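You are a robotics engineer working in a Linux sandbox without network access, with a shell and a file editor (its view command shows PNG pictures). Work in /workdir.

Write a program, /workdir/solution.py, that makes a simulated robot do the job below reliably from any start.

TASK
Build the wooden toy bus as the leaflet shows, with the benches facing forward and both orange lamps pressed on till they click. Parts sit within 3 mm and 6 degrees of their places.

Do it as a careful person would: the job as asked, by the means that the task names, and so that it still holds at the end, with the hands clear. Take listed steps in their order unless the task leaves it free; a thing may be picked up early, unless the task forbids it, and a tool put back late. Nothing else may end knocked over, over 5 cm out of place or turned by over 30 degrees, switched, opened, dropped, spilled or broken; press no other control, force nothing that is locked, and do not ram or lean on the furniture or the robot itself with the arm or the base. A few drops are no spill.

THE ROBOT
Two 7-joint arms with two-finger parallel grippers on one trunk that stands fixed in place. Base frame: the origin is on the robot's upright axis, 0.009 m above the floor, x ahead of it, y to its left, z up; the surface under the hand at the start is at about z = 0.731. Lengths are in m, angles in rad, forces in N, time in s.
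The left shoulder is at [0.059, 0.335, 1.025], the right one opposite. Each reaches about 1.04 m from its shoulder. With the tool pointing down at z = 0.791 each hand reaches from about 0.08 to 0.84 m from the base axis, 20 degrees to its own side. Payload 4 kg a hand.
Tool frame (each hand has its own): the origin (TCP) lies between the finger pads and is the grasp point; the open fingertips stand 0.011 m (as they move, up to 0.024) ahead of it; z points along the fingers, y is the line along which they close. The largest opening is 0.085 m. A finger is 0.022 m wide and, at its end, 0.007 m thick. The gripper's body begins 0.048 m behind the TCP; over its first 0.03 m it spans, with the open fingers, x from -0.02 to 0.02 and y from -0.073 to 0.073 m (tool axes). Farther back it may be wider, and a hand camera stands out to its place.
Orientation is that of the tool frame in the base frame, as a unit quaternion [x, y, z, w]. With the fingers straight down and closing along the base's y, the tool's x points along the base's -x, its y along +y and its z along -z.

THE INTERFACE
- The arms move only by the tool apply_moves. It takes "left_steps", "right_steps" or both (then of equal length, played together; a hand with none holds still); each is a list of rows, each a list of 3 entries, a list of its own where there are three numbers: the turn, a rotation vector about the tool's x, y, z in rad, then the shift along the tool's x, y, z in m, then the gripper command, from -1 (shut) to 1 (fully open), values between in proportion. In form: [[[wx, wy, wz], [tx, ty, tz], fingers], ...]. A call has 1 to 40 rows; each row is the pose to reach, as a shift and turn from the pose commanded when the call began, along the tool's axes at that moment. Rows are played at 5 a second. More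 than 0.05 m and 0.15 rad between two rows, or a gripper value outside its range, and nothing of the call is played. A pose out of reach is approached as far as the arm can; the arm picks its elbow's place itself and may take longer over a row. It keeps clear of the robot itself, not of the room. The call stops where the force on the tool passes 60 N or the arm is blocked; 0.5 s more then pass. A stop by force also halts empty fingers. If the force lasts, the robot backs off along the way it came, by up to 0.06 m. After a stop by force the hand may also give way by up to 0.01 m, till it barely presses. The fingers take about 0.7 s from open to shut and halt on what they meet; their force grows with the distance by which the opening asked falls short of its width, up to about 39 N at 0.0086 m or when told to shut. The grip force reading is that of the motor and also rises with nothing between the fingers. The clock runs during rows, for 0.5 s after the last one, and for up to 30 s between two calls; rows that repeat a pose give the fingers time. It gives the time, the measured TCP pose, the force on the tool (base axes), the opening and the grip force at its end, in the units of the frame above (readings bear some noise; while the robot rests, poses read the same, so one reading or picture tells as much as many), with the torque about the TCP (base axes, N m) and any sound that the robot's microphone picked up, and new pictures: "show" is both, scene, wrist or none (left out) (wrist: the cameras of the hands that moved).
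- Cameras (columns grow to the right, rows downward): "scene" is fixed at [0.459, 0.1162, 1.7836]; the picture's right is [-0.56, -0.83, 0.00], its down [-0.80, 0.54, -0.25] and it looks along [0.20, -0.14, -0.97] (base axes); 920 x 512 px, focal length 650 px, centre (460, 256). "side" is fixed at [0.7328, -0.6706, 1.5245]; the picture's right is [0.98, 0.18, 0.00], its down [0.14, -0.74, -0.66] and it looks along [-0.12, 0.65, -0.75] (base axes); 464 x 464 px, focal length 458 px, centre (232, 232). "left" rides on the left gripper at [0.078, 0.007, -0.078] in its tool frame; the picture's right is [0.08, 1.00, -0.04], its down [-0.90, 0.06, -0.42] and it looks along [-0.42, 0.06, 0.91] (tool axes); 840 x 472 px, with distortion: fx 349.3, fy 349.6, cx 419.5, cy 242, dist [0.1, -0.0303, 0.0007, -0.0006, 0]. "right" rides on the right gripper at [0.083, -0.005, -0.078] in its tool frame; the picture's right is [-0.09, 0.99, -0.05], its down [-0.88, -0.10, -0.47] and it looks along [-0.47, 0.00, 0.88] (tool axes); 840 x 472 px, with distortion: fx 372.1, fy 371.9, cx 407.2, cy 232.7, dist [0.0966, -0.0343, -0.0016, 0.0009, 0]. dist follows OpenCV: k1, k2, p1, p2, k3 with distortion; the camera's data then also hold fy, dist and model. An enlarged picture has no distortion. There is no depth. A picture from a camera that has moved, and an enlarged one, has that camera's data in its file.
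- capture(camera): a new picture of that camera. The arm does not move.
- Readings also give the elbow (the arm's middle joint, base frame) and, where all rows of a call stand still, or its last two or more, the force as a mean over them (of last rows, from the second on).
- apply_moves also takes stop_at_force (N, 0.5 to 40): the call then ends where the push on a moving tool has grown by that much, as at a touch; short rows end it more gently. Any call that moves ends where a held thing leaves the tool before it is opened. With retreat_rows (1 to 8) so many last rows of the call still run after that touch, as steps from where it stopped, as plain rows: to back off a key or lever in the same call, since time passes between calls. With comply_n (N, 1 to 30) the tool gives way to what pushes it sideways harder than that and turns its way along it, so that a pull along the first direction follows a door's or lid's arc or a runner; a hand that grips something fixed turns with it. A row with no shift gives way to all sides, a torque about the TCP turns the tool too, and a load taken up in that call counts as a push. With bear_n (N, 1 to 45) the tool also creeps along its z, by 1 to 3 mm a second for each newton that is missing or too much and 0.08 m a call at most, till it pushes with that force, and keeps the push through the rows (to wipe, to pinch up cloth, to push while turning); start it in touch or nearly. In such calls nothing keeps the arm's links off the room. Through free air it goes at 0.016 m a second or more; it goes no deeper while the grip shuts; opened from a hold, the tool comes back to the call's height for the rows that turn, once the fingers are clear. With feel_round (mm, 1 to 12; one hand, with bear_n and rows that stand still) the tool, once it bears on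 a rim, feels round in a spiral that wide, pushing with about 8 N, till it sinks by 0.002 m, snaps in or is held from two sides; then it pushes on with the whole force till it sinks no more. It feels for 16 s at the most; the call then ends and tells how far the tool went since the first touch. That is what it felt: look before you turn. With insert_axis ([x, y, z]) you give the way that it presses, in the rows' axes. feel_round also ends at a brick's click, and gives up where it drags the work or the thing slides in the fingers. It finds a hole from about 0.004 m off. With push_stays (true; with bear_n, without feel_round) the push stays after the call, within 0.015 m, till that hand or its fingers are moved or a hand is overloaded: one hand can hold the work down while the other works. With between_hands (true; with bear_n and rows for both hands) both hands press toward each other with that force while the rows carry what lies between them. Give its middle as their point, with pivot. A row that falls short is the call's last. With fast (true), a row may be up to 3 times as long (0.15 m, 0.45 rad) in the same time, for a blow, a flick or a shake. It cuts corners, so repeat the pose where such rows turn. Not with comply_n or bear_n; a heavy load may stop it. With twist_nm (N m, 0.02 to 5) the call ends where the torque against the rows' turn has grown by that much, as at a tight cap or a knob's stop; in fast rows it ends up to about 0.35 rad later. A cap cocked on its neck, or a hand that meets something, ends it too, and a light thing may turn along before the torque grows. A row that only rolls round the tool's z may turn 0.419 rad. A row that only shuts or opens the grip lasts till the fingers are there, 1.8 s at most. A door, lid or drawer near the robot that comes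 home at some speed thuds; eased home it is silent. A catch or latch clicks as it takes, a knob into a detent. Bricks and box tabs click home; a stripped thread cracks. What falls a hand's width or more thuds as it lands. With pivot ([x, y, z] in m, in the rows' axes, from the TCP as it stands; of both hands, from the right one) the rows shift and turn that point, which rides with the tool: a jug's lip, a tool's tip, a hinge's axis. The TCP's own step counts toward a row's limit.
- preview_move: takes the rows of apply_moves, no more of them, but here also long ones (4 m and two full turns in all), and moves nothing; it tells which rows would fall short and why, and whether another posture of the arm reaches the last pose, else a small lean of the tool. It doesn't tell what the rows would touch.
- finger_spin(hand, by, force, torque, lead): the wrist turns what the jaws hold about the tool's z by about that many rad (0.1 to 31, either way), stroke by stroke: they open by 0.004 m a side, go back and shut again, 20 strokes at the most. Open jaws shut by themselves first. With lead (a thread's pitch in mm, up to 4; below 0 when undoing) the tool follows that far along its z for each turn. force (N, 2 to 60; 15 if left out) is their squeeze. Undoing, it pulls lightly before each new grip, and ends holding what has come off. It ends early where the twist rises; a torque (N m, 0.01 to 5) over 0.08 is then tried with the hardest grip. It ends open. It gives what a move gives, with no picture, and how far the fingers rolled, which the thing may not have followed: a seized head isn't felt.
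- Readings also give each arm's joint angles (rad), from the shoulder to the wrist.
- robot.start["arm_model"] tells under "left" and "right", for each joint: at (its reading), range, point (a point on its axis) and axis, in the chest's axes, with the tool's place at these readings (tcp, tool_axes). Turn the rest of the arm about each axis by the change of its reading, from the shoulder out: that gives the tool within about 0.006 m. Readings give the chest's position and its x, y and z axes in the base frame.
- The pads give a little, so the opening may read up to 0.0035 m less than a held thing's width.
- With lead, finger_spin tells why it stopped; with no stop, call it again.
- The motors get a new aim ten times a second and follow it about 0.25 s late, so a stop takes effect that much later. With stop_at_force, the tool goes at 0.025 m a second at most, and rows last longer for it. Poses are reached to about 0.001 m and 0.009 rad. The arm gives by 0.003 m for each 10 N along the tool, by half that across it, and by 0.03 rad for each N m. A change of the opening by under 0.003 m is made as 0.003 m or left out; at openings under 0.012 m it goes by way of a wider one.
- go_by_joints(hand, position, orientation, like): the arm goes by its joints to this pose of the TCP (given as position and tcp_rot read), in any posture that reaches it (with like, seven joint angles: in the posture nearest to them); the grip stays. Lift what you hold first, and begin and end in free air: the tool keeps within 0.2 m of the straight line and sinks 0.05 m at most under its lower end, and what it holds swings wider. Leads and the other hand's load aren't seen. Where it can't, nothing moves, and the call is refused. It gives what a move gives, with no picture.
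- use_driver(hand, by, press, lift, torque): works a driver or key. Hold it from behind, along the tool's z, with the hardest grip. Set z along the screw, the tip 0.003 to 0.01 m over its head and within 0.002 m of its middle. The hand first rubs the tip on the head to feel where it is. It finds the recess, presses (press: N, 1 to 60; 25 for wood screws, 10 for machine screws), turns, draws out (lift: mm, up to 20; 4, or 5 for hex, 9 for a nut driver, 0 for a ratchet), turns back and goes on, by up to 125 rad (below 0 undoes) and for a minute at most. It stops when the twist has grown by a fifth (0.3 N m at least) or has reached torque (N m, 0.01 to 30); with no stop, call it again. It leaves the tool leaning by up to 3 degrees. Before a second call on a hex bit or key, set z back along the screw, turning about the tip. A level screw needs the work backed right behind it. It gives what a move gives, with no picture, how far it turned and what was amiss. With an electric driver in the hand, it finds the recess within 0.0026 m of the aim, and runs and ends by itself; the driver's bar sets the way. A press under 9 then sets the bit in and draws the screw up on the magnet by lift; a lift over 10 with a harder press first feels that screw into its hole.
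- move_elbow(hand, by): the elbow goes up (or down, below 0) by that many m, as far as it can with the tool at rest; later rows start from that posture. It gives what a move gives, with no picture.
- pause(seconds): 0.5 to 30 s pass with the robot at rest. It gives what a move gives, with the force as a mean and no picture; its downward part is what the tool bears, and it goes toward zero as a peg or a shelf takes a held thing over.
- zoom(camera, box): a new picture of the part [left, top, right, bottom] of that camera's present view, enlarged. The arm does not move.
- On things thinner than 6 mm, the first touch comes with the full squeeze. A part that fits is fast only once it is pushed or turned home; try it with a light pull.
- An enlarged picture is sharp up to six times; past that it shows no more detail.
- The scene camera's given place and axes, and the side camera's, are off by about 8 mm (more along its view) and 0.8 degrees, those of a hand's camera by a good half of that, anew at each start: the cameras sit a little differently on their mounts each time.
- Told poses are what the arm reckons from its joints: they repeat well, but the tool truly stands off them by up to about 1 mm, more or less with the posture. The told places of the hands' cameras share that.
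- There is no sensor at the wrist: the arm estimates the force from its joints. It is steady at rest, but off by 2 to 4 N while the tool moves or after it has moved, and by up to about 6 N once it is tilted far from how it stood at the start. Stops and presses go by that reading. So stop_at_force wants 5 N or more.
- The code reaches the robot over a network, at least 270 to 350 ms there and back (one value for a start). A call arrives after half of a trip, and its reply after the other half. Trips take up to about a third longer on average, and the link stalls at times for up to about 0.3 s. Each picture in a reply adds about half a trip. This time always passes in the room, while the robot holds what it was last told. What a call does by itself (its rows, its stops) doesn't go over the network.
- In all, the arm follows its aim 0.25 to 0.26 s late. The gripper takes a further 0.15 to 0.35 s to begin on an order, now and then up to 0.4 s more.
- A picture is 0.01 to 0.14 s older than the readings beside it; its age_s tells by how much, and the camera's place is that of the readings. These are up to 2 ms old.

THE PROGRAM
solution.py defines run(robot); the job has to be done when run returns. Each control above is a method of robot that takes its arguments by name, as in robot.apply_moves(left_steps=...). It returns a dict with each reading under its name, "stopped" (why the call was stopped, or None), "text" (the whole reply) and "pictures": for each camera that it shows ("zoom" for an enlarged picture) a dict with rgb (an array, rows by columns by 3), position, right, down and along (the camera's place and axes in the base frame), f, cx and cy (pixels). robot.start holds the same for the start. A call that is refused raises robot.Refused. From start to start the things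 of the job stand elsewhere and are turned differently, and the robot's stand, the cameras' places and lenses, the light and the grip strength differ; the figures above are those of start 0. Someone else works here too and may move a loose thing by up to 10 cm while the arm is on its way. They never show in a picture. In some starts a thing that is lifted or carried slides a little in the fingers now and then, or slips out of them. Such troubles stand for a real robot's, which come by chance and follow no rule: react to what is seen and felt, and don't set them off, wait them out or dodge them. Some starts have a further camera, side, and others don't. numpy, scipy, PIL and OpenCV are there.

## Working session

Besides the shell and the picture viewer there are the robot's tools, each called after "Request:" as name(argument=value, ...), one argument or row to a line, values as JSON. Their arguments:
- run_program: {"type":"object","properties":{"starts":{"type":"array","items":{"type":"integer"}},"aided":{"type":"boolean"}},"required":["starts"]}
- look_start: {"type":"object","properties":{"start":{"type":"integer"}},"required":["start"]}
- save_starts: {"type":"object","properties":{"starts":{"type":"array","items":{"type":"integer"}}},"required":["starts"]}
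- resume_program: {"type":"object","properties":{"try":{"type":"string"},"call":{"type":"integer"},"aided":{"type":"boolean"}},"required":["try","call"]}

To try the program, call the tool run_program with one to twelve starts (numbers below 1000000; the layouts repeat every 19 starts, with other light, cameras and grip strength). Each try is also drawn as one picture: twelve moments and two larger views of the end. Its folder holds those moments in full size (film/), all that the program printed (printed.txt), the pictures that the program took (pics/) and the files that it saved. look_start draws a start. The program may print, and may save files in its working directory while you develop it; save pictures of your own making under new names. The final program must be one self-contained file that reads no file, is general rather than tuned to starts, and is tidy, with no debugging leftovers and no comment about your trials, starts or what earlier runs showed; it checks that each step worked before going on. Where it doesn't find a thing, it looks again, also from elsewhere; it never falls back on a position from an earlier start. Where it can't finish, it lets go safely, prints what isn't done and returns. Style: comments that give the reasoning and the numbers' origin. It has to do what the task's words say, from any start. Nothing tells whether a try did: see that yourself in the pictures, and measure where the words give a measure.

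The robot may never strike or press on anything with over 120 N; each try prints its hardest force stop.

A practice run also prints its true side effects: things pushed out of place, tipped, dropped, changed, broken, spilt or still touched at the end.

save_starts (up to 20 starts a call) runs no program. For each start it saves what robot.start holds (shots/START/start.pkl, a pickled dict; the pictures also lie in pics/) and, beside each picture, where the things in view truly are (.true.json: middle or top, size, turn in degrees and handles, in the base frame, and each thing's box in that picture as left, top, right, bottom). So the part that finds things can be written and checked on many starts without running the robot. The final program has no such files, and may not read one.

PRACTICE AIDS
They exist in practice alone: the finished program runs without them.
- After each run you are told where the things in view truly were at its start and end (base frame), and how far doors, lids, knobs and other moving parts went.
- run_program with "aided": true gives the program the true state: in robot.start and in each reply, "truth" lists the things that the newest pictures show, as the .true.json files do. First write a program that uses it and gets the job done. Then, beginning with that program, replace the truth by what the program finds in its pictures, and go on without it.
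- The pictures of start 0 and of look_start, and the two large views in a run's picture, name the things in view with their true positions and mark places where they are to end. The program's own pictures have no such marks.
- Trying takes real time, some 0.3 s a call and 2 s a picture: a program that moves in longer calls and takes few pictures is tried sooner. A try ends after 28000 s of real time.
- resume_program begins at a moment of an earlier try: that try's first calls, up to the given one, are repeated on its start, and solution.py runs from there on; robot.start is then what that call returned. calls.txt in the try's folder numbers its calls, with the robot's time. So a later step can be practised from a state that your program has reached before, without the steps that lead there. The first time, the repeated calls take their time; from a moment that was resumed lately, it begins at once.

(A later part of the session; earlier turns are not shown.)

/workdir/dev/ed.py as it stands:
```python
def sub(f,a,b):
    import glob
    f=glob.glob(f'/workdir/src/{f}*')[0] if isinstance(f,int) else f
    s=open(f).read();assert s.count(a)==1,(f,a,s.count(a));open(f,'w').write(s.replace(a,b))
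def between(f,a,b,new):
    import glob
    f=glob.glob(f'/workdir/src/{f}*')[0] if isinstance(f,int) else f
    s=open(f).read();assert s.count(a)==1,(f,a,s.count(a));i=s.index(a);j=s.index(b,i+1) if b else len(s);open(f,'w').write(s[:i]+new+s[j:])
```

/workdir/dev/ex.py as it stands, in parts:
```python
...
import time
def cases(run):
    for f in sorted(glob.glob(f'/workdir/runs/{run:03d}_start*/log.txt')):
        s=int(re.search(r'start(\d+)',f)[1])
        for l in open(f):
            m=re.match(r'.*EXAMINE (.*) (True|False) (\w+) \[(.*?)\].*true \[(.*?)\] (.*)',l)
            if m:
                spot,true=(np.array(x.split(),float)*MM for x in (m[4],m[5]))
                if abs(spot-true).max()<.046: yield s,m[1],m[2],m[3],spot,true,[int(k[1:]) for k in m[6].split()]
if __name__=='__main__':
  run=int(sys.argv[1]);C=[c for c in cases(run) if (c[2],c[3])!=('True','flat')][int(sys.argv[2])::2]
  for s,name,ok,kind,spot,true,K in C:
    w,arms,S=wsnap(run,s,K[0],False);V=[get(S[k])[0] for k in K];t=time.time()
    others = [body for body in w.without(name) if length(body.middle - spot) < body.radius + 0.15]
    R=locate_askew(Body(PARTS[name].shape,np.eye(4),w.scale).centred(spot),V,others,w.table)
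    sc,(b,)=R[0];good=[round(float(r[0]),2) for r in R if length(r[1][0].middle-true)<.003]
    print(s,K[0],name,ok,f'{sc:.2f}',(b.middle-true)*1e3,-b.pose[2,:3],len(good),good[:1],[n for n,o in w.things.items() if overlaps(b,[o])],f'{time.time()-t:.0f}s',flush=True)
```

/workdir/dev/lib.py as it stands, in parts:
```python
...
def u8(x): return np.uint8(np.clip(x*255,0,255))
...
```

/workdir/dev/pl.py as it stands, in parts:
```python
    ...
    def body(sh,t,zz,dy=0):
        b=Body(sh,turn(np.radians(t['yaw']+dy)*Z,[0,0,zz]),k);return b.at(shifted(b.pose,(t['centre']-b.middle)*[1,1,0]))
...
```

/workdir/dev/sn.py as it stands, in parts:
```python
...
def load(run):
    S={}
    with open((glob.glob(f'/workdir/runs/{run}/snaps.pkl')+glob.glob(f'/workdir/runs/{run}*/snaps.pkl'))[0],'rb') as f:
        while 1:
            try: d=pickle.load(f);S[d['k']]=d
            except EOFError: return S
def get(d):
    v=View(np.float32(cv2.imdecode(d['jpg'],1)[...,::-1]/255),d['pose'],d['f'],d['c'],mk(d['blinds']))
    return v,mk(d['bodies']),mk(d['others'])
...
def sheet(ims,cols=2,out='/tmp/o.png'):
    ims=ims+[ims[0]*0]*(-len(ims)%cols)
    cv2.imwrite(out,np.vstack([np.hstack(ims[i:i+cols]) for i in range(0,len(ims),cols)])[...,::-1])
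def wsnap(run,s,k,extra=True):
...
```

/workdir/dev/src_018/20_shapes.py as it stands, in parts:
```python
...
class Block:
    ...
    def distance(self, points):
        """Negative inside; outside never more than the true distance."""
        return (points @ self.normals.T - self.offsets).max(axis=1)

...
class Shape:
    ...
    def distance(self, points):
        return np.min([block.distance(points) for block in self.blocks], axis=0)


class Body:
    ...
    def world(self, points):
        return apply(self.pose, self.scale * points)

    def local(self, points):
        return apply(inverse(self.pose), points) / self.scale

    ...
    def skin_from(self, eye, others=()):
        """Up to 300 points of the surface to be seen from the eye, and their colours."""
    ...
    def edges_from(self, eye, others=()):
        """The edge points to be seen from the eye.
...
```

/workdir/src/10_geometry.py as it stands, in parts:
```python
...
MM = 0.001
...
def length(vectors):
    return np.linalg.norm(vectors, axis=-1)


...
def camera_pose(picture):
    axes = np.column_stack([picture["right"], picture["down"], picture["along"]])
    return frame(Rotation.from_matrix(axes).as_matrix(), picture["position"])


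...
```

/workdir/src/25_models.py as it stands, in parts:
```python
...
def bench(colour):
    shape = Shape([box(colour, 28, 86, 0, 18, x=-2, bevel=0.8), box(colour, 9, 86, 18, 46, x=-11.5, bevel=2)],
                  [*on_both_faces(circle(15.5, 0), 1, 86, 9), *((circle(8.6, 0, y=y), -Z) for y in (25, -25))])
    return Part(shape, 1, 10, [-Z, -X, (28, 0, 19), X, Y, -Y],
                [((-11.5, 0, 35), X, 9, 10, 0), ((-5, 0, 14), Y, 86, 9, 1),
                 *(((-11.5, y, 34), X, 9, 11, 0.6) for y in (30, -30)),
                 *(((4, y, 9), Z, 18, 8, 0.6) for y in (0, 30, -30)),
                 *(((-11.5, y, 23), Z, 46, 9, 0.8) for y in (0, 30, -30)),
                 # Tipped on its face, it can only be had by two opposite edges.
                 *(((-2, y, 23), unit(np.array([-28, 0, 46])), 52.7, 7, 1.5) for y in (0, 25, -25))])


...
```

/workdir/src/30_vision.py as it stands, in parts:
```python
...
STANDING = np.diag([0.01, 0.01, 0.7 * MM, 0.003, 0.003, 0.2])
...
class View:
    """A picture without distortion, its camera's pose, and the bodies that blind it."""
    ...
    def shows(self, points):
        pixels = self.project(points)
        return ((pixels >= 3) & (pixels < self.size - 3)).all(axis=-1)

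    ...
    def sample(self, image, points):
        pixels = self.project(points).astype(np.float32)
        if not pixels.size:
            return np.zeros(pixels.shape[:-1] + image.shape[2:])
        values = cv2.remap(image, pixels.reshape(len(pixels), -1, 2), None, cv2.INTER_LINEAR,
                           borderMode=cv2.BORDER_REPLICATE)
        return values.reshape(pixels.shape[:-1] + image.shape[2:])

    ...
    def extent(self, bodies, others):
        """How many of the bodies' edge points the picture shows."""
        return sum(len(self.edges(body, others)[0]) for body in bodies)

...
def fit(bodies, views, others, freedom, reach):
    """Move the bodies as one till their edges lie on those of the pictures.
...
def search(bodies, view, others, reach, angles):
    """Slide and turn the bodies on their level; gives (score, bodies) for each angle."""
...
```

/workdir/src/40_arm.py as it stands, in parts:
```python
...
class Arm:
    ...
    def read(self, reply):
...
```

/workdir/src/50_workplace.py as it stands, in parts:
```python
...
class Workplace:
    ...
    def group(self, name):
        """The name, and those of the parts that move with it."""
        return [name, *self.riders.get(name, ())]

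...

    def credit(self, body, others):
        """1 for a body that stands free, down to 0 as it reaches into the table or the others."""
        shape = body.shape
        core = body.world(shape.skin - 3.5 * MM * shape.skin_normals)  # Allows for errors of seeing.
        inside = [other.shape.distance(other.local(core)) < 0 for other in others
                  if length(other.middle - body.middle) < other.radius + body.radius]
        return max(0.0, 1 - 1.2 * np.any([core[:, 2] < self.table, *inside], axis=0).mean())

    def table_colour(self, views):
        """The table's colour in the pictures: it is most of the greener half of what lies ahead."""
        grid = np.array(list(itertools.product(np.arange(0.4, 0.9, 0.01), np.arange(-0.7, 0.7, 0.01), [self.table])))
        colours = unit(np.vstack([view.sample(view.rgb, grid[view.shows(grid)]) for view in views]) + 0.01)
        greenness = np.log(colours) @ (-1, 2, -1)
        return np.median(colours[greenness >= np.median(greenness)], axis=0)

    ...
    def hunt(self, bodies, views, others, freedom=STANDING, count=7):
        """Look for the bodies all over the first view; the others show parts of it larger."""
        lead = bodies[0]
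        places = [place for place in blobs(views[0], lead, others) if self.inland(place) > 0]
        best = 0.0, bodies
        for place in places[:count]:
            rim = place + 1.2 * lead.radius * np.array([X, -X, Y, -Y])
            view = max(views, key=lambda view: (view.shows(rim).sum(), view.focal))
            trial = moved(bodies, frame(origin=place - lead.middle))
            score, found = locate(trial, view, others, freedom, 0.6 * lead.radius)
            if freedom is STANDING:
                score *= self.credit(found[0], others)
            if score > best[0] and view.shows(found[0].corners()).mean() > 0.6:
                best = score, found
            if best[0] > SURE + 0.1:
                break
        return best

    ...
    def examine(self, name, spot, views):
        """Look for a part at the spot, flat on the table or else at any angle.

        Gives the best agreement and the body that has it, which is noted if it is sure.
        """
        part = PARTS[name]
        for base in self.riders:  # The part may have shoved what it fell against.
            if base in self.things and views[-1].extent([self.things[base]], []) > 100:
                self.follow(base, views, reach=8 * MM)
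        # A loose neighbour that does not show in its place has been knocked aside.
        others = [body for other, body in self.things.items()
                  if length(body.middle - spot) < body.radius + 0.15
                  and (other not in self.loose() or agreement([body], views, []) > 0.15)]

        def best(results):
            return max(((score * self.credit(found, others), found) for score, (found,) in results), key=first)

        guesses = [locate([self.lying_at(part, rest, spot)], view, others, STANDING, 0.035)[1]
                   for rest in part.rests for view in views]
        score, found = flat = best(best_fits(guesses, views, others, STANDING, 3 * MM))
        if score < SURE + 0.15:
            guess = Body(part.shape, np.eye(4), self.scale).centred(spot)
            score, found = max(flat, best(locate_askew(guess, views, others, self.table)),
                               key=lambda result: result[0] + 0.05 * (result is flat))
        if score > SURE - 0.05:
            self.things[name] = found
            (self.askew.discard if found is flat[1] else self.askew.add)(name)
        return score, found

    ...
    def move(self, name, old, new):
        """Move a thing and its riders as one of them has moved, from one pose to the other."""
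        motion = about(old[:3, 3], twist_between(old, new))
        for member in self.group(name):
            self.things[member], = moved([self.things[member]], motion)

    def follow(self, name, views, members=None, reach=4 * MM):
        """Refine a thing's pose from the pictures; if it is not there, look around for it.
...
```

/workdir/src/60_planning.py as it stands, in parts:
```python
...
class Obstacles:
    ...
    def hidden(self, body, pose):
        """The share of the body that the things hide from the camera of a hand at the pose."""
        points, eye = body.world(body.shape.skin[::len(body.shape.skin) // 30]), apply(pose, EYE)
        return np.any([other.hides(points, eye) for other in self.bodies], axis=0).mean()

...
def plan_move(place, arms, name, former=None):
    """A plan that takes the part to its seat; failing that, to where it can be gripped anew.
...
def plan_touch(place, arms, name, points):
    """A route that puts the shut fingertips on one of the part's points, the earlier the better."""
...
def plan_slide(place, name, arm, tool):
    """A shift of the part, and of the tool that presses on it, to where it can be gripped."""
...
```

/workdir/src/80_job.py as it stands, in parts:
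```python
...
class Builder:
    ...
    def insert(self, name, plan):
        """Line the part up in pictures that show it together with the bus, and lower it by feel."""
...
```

```bash
cd /workdir && python3 - <<'E'
exec(open('dev/ed.py').read())
sub(50,'''                self.follow(base, views, reach=8 * MM)
''','''                group = [self.things[member] for member in self.group(base)]
                self.move(base, group[0].pose, fit(group, views, [], STANDING, 8 * MM)[0].pose)
''')
between('dev/ex.py',"if __name__",None,'''if __name__=='__main__':
  run=int(sys.argv[1]);C=[c for c in cases(run,len(sys.argv)>3) if (c[2],c[3])!=('True','flat') or c[5][2]<.7][int(sys.argv[2])::2]
  for s,name,ok,kind,spot,true,K in C:
    w,arms,S=wsnap(run,s,K[0],False);V=[get(S[k])[0] for k in K];t=time.time()
    sc,b=w.examine(name,spot,V);o=''
    if name in w.things:
        try:
            P=plan_move(w,arms,name);o='NONE' if not P else 'ANY' if not P.put else 'final' if P.final else 'relay'
            if not P:
                pts,_=b.skin_from(b.middle+Z);pts=pts[np.argsort(length((pts-b.middle)[:,:2]))];r=plan_touch(w,arms,name,pts[:len(pts)//2:len(pts)//24+1]);o+=str(plan_slide(w,name,r.arm,r.path[-1])*1e3)
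        except Setback as e: o+=str(e)
    print(s,K[0],name,ok,f'{sc:.2f}',np.round((b.middle-true)*1e3),-b.pose[2,:3],o,f'{time.time()-t:.0f}s',flush=True)
''')
sub('dev/ex.py',"def cases(run):","def cases(run,false=False):")
sub('dev/ex.py',"if abs(spot-true).max()<.046:","if abs(spot-true).max()<.046 or false and m[2]=='True' and true[2]<.7:")
sub('dev/pl.py',"if __name__","lean=lambda p:np.arccos(np.clip(-p[2,2],-1,1))\nif __name__")
E
(timeout 560 python3 dev/ex.py 18 0 f > /tmp/e0.txt 2>&1 &  timeout 560 python3 dev/ex.py 18 1 f > /tmp/e1.txt 2>&1; wait); sort -n /tmp/e0.txt /tmp/e1.txt | tr -s ' '
```

```text
19 223 bale True 0.85 [0. 0. 0.] [-0. -1. -0.03] relay 36s
19 259 ladder True 0.87 [-0. -0. 1.] [0. 0.99 0.17] ANY 39s
19 270 sign True 0.91 [ 0. -0. 1.] [-0.37 -0. 0.93] NONEno hand reaches the sign 34s
21 143 back panel True 0.65 [-1. -0. -1.] [ 0. 0. -1.] final 35s
21 27 blue bench True 0.85 [-1. 1. -0.] [-0.48 -0.04 -0.88] final 45s
23 116 grille True 0.92 [ 0. 0. -1.] [0.94 0.02 0.33] relay 38s
23 146 back panel True 0.89 [ 1. 0. -1.] [ 0. -0. -1.] final 47s
23 16 red bench False 0.94 [ 0. -0. -1.] [0.32 0. 0.95] NONE[-128. 0. 0.] 43s
23 165 windscreen True 0.78 [ 0. -0. -0.] [0.98 0.03 0.2 ] NONE[ 0. 96. 0.] 44s
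23 25 red bench False 0.93 [-0. -1. -0.] [ 0.33 -0. 0.95] NONE[-128. 0. 0.] 44s
23 28 red bench False 0.89 [-0. -0. 0.] [0.32 0. 0.95] NONE[-128. 0. 0.] 42s
23 38 red bench False 0.48 [ 3. 8. 26.] [-0.35 0.01 -0.94] 38s
23 41 red bench False 0.49 [-1. -8. 2.] [-0.74 -0.01 0.67] 42s
23 45 red bench False 0.89 [ 0. -0. -1.] [0.33 0. 0.95] NONE[-128. 0. 0.] 46s
27 109 bonnet False 0.94 [-0. -1. -1.] [-0. 0.01 -1. ] final 44s
31 134 back panel True 0.68 [ 0. 1. -0.] [-0. -0. -1.] final 43s
31 153 windscreen True 0.83 [ 1. 1. -0.] [-0.09 -0.63 -0.77] final 45s
31 230 ladder True 0.87 [1. 1. 0.] [-0.01 0.98 0.21] ANY 41s
31 57 yellow bench True 0.30 [ 529. -368. 787.] [ 0.02 0.52 -0.85] 37s
34 159 back panel True 0.93 [ 0. 0. -1.] [ 0. -1. 0.] final 46s
34 233 trunk True 0.59 [ 364. -296. 695.] [ 1. -0. 0.] NONEno hand reaches the trunk 55s
34 279 ladder True 0.84 [ 0. -1. 1.] [-0. 0. -1.] final 41s
34 305 sign True 0.94 [-0. -1. 0.] [ 0.01 -0. -1. ] final 35s
36 46 yellow bench False 0.90 [ 0. 0. -0.] [ 0.34 -0.01 0.94] NONE[28.28 28.28 0. ] 61s
```

```bash
cd /workdir && python3 - <<'E'
exec(open('dev/ed.py').read())
between(50,"    def credit(self","    def table_colour",'''    def credit(self, body, views, others):
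        """1 for a body that stands free and in sight, down to 0 for one that is buried or hidden.

        The few edges that such a pose leaves to be seen would fit almost anywhere.
        """
        shape = body.shape
        core = body.world(shape.skin - 3.5 * MM * shape.skin_normals)  # Allows for errors of seeing.
        inside = [other.shape.distance(other.local(core)) < 0 for other in others
                  if length(other.middle - body.middle) < other.radius + body.radius]
        buried = np.any([core[:, 2] < self.table, *inside], axis=0).mean()  # A tenon is up to a sixth.
        seen = max(view.extent([body], others) / len(body.edges_from(view.eye)[0]) for view in views)
        return np.clip(1.25 - 1.5 * buried, 0, 1) * min(1.0, 2 * seen)

''')
sub(50,"self.credit(found[0], others)","self.credit(found[0], [view], others)")
sub(50,"return max(((score * self.credit(found, others), found) for score, (found,) in results), key=first)","""return max(((score * self.credit(found, views, others), found)
                        for score, (found,) in results[:30]), key=first)""")
sub(25,'''                 *(((4, y, 9), Z, 18, 8, 0.6) for y in (0, 30, -30)),
''','''                 *(((4, y, 9), Z, 18, 8, 0.6) for y in (0, 30, -30)),
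                 *(((-2, y, 9), X, 28, 7, 1.2) for y in (0, 30, -30)),
''')
s=open('dev/ex.py').read().replace("[int(sys.argv[2])::2]","\n  C=[c for c in C if len(sys.argv)<5 or f'{c[0]}:{c[6][0]}' in sys.argv[4:]][int(sys.argv[2])::2]");open('dev/ex.py','w').write(s)
E
L="21:143 23:16 31:134 34:233 36:46 37:139 34:279 23:165"; (timeout 560 python3 dev/ex.py 18 0 f $L > /tmp/e0.txt 2>&1 &  timeout 560 python3 dev/ex.py 18 1 f $L > /tmp/e1.txt 2>&1; wait); sort -n /tmp/e0.txt /tmp/e1.txt | tr -s ' '
```

```text
21 143 back panel True 0.81 [-1. -0. -1.] [ 0. 0. -1.] final 40s
23 16 red bench False 0.98 [ 0. -0. -1.] [0.32 0. 0.95] NONE[-128. 0. 0.] 53s
23 165 windscreen True 0.78 [ 0. -0. -0.] [0.98 0.03 0.2 ] NONE[ 0. 96. 0.] 44s
31 134 back panel True 0.85 [ 0. 1. -0.] [-0. -0. -1.] final 41s
34 233 trunk True 0.27 [ 364. -296. 695.] [ 1. -0. 0.] 39s
34 279 ladder True 0.84 [ 0. -1. 1.] [-0. 0. -1.] final 36s
36 46 yellow bench False 0.94 [ 0. 0. -0.] [ 0.34 -0.01 0.94] NONE[28.28 28.28 0. ] 51s
37 139 windscreen True 0.36 [575. -73. 802.] [-0.1 -0.99 -0.14] 51s
```

```bash
cd /workdir && (timeout 560 python3 dev/pl.py 0 1 2 3 4 5 6 7 8 9 > /tmp/e0.txt 2>&1 &  timeout 560 python3 dev/pl.py 10 11 12 13 14 15 16 17 18 > /tmp/e1.txt 2>&1; wait); cat /tmp/e0.txt /tmp/e1.txt | python3 -c "
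import sys,re
for l in sys.stdin:
    p=l.strip().split(' | ');print(l.split()[:2],[x for x in p if 'FAIL' in x or (m:=re.search(r': [lr]([\d.]+)',x)) is None or float(m[1])>2.4], sum('RELAY' in x for x in p))"
```

```text
['0', '33'] ['0 33 left lamp: r3.0 w15 30/60 1s', 'right lamp: r2.9 w15 30/60 0s', 'bonnet: l2.9 w43 45/45 1s'] 1
['1', '40'] ['left lamp: r2.9 w15 30/60 1s', 'sign: l2.5 w76 30/30 3s'] 3
['2', '37'] ['right lamp: r2.9 w16 30/60 1s'] 2
['3', '33'] ['right lamp: r3.4 w15 60/30 0s'] 1
['4', '39'] ['sign: l2.8 w80 30/30 3s'] 3
['5', '38'] [] 2
['6', '38'] ['left lamp: r3.7 w15 60/30 1s'] 1
['7', '34'] ['left lamp: r3.2 w16 30/60 1s', 'right lamp: r2.5 w16 30/30 RELAY 1s'] 1
['8', '31'] ['8 31 left lamp: r3.4 w16 30/60 1s'] 1
['9', '3'] ['9 3 left lamp: r3.0 w15 30/60 0s'] 1
['10', '51'] [] 2
['11', '35'] ['right lamp: r3.2 w15 60/30 0s'] 1
['12', '33'] ['12 33 red bench: l4.6 w27 60/60 RELAY 6s', 'right lamp: r5.5 w15 30/60 1s'] 2
['13', '32'] ['right lamp: r3.1 w16 30/60 0s'] 1
['14', '39'] ['left lamp: r3.0 w15 30/60 1s'] 2
['15', '31'] ['15 31 left lamp: r3.0 w16 30/60 1s', 'grille: l3.3 w8 60/60 3s'] 1
['16', '30'] ['16 30 left lamp: r3.4 w15 60/30 1s', 'right lamp: r3.3 w15 60/30 0s'] 0
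['17', '33'] ['17 33 green bench: l2.8 w81 8/8 5s', 'right lamp: l3.4 w15 60/30 0s'] 1
['18', '30'] ['left lamp: r3.2 w15 60/30 1s', 'right lamp: r3.3 w15 60/30 0s'] 0
```

```bash
cd /workdir && ls runs/017_start314/pics | head -20 | tr '\n' ' '; cat > /tmp/a.py <<'E'
import sys;sys.path.insert(0,'/workdir/dev')
from sn import *
import json
ims=[]
for r in '017_start314 014_start11 017_start316 017_start317 017_start318 017_start319 013_start225 017_start321 017_start322'.split():
    S=load(r+'/');v,B,O=get(S[1]);L=next(o for o in O if o.name=='leaflet')
    a,b=np.meshgrid(np.linspace(.2,-.2,400),np.linspace(1,0,290));P=L.world(np.stack([b*.14,a,b*.252],-1))
    best=None
    for f in sorted(glob.glob(f'/workdir/runs/{r}/pics/*.json'))[:24]:
        d=json.load(open(f));rgb=np.float32(cv2.imread(f[:-4]+'png')[...,::-1]/255) if os.path.exists(f[:-4]+'png') else None
        if rgb is None or 'position' not in d or d['position'][2]<1.6: continue
        u=View(rgb,v.pose if length(np.array(d['position'])-v.eye)<.06 else camera_pose(d),d['f'],np.array([d['cx'],d['cy']])-.5)
        im=u.sample(u.rgb,P);m=u.shows(P)
        if length(np.array(d['position'])-v.eye)>.06: continue
        if best is None: best=im;ff=np.zeros(m.shape)
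        m&=u.focal>=ff;best[m]=im[m];ff[m]=u.focal
    im=u8(best);cv2.putText(im,r[4:],(3,12),0,.45,(255,0,0));ims.append(im)
sheet(ims,3)
E
python3 /tmp/a.py
```

```text
000_left.json 000_left.png 000_right.json 000_right.png 000_scene.json 000_scene.png 000_side.json 000_side.png 005_zoom.json 005_zoom.png 006_zoom.json 006_zoom.png 009_zoom.json 009_zoom.png 012_zoom.json 012_zoom.png 015_zoom.json 015_zoom.png 020_zoom.json 020_zoom.png 
```

View /tmp/o.png

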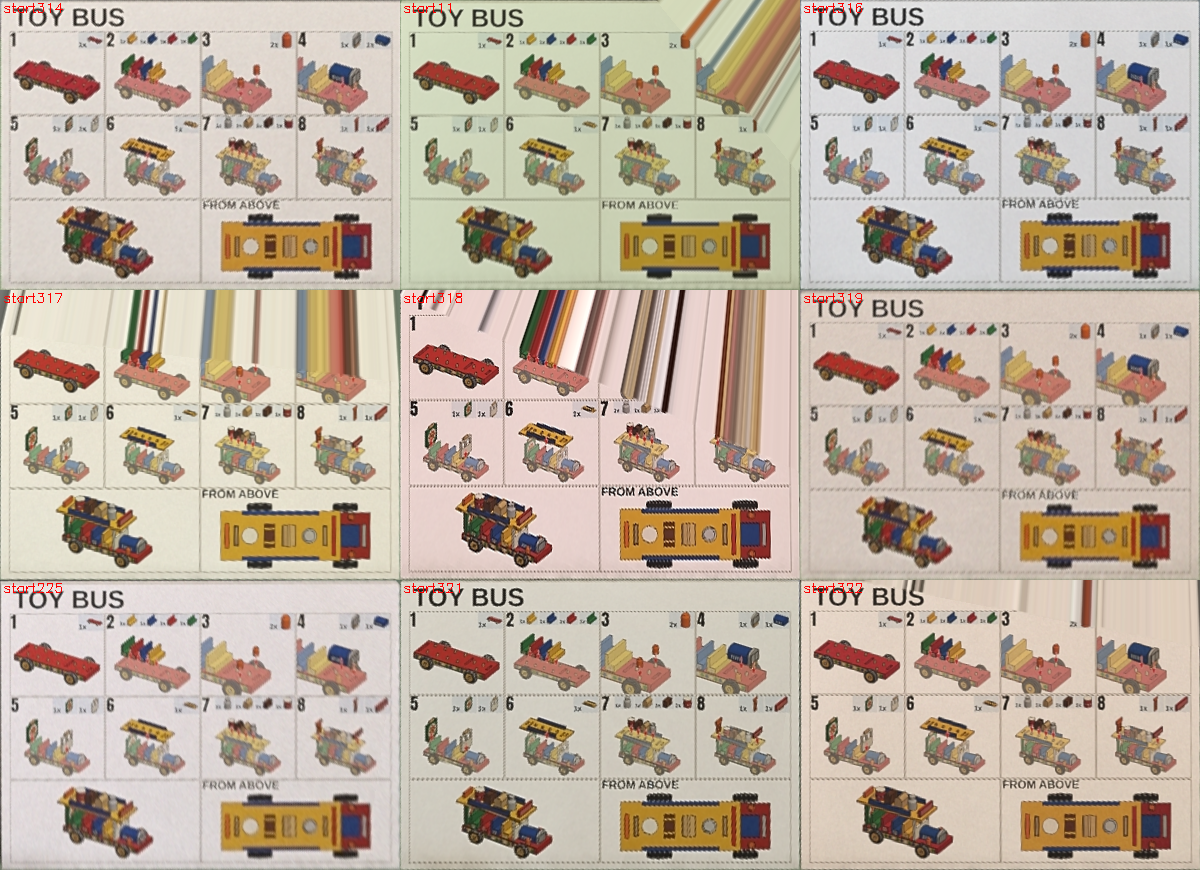

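```bash
cd /workdir; awk 'length>108 {print FILENAME":"FNR": "$0}' src/*.py | sed 's/^src\///' | cut -c1-170; awk 'length>100' src/*.py | wc -l; python3 -m pyflakes --version; python3 -m black --version; python3 -m pycodestyle --version
```

```text
25_models.py:45:                   *(Block("wood", [oblong(10, 10, 8, x), oblong(10, 10, 15.2, x), oblong(6.6, 6.6, 18.2, x)])
25_models.py:81:     shape = Shape([box(colour, 28, 86, 0, 18, x=-2, bevel=0.8), box(colour, 9, 86, 18, 46, x=-11.5, bevel=2)],
25_models.py:82:                   [*on_both_faces(circle(15.5, 0), 1, 86, 9), *((circle(8.6, 0, y=y), -Z) for y in (25, -25))])
25_models.py:137:     "churn": Part(Shape([turned("silver", [(30, 0), (30, 28), (18, 36)]), turned("silver", [(18, 36), (18, 41)]),
25_models.py:141:                          [mark for z in range(5) for mark in on_both_faces(oblong(22, 11, 0), 0, 8, -11.5 - 16 * z)]),
25_models.py:156:     **{name: (ROOF_X + x, 0, ROOF_TOP) for name, x in zip(("drum", "trunk", "bale", "churn"), LUGGAGE_PLACES)},
30_vision.py:103:                 if colour in (None, block.colour) and ((corners - self.eye) @ self.pose[:3, 2]).min() > 0.01:
30_vision.py:302:     downs = [rotation(2.4 * i * Z) @ (np.sqrt(1 - z * z), 0, z) for i, z in enumerate(np.linspace(-1, 1, 80))]
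30_vision.py:310:         column, row = np.round(np.clip(window.project(body.middle + shifts), 0, window.size - 1)).astype(int).T
50_workplace.py:73:         grid = np.array(list(itertools.product(np.arange(0.4, 0.9, 0.01), np.arange(-0.7, 0.7, 0.01), [self.table])))
50_workplace.py:271:         snug, free = (fit([seat], views, others, *leeway) for leeway in ((SNUG, 2 * MM), (TUMBLED / 3, 6 * MM)))
50_workplace.py:272:         found, = max(snug, free, key=lambda pose: edge_agreement(pose, views, others) + 0.1 * (pose is snug))
50_workplace.py:274:         right = length(found.middle - seat.middle) < 2.3 * MM and length(twist_between(like, found.pose)[3:]) < 0.08
50_workplace.py:278:         if edge_agreement([found], views, others) < LIKELY or colour_agreement([found], views, others) < 0.08:
50_workplace.py:302:         bodies, others = [self.things[member] for member in self.group(name)], self.without(*self.group(name))
60_planning.py:257:         relays = (first_move([source, *(station(body.at(turn(angle * Z, (*spot, 0)) @ body.pose), 0.02, 0.016)
60_planning.py:298:         room = min(tree.query((body.cloud() + shift)[:, :2])[0].min(), place.inland(body.middle + shift) - 0.02)
70_motion.py:84:             pose = shifted(axes, point - apply(axes @ camera.carried, (distance + further) * (Z - 0.13 * Y)))
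74
python3.13: No module named pyflakes
python3.13: No module named black
python3.13: No module named pycodestyle
```

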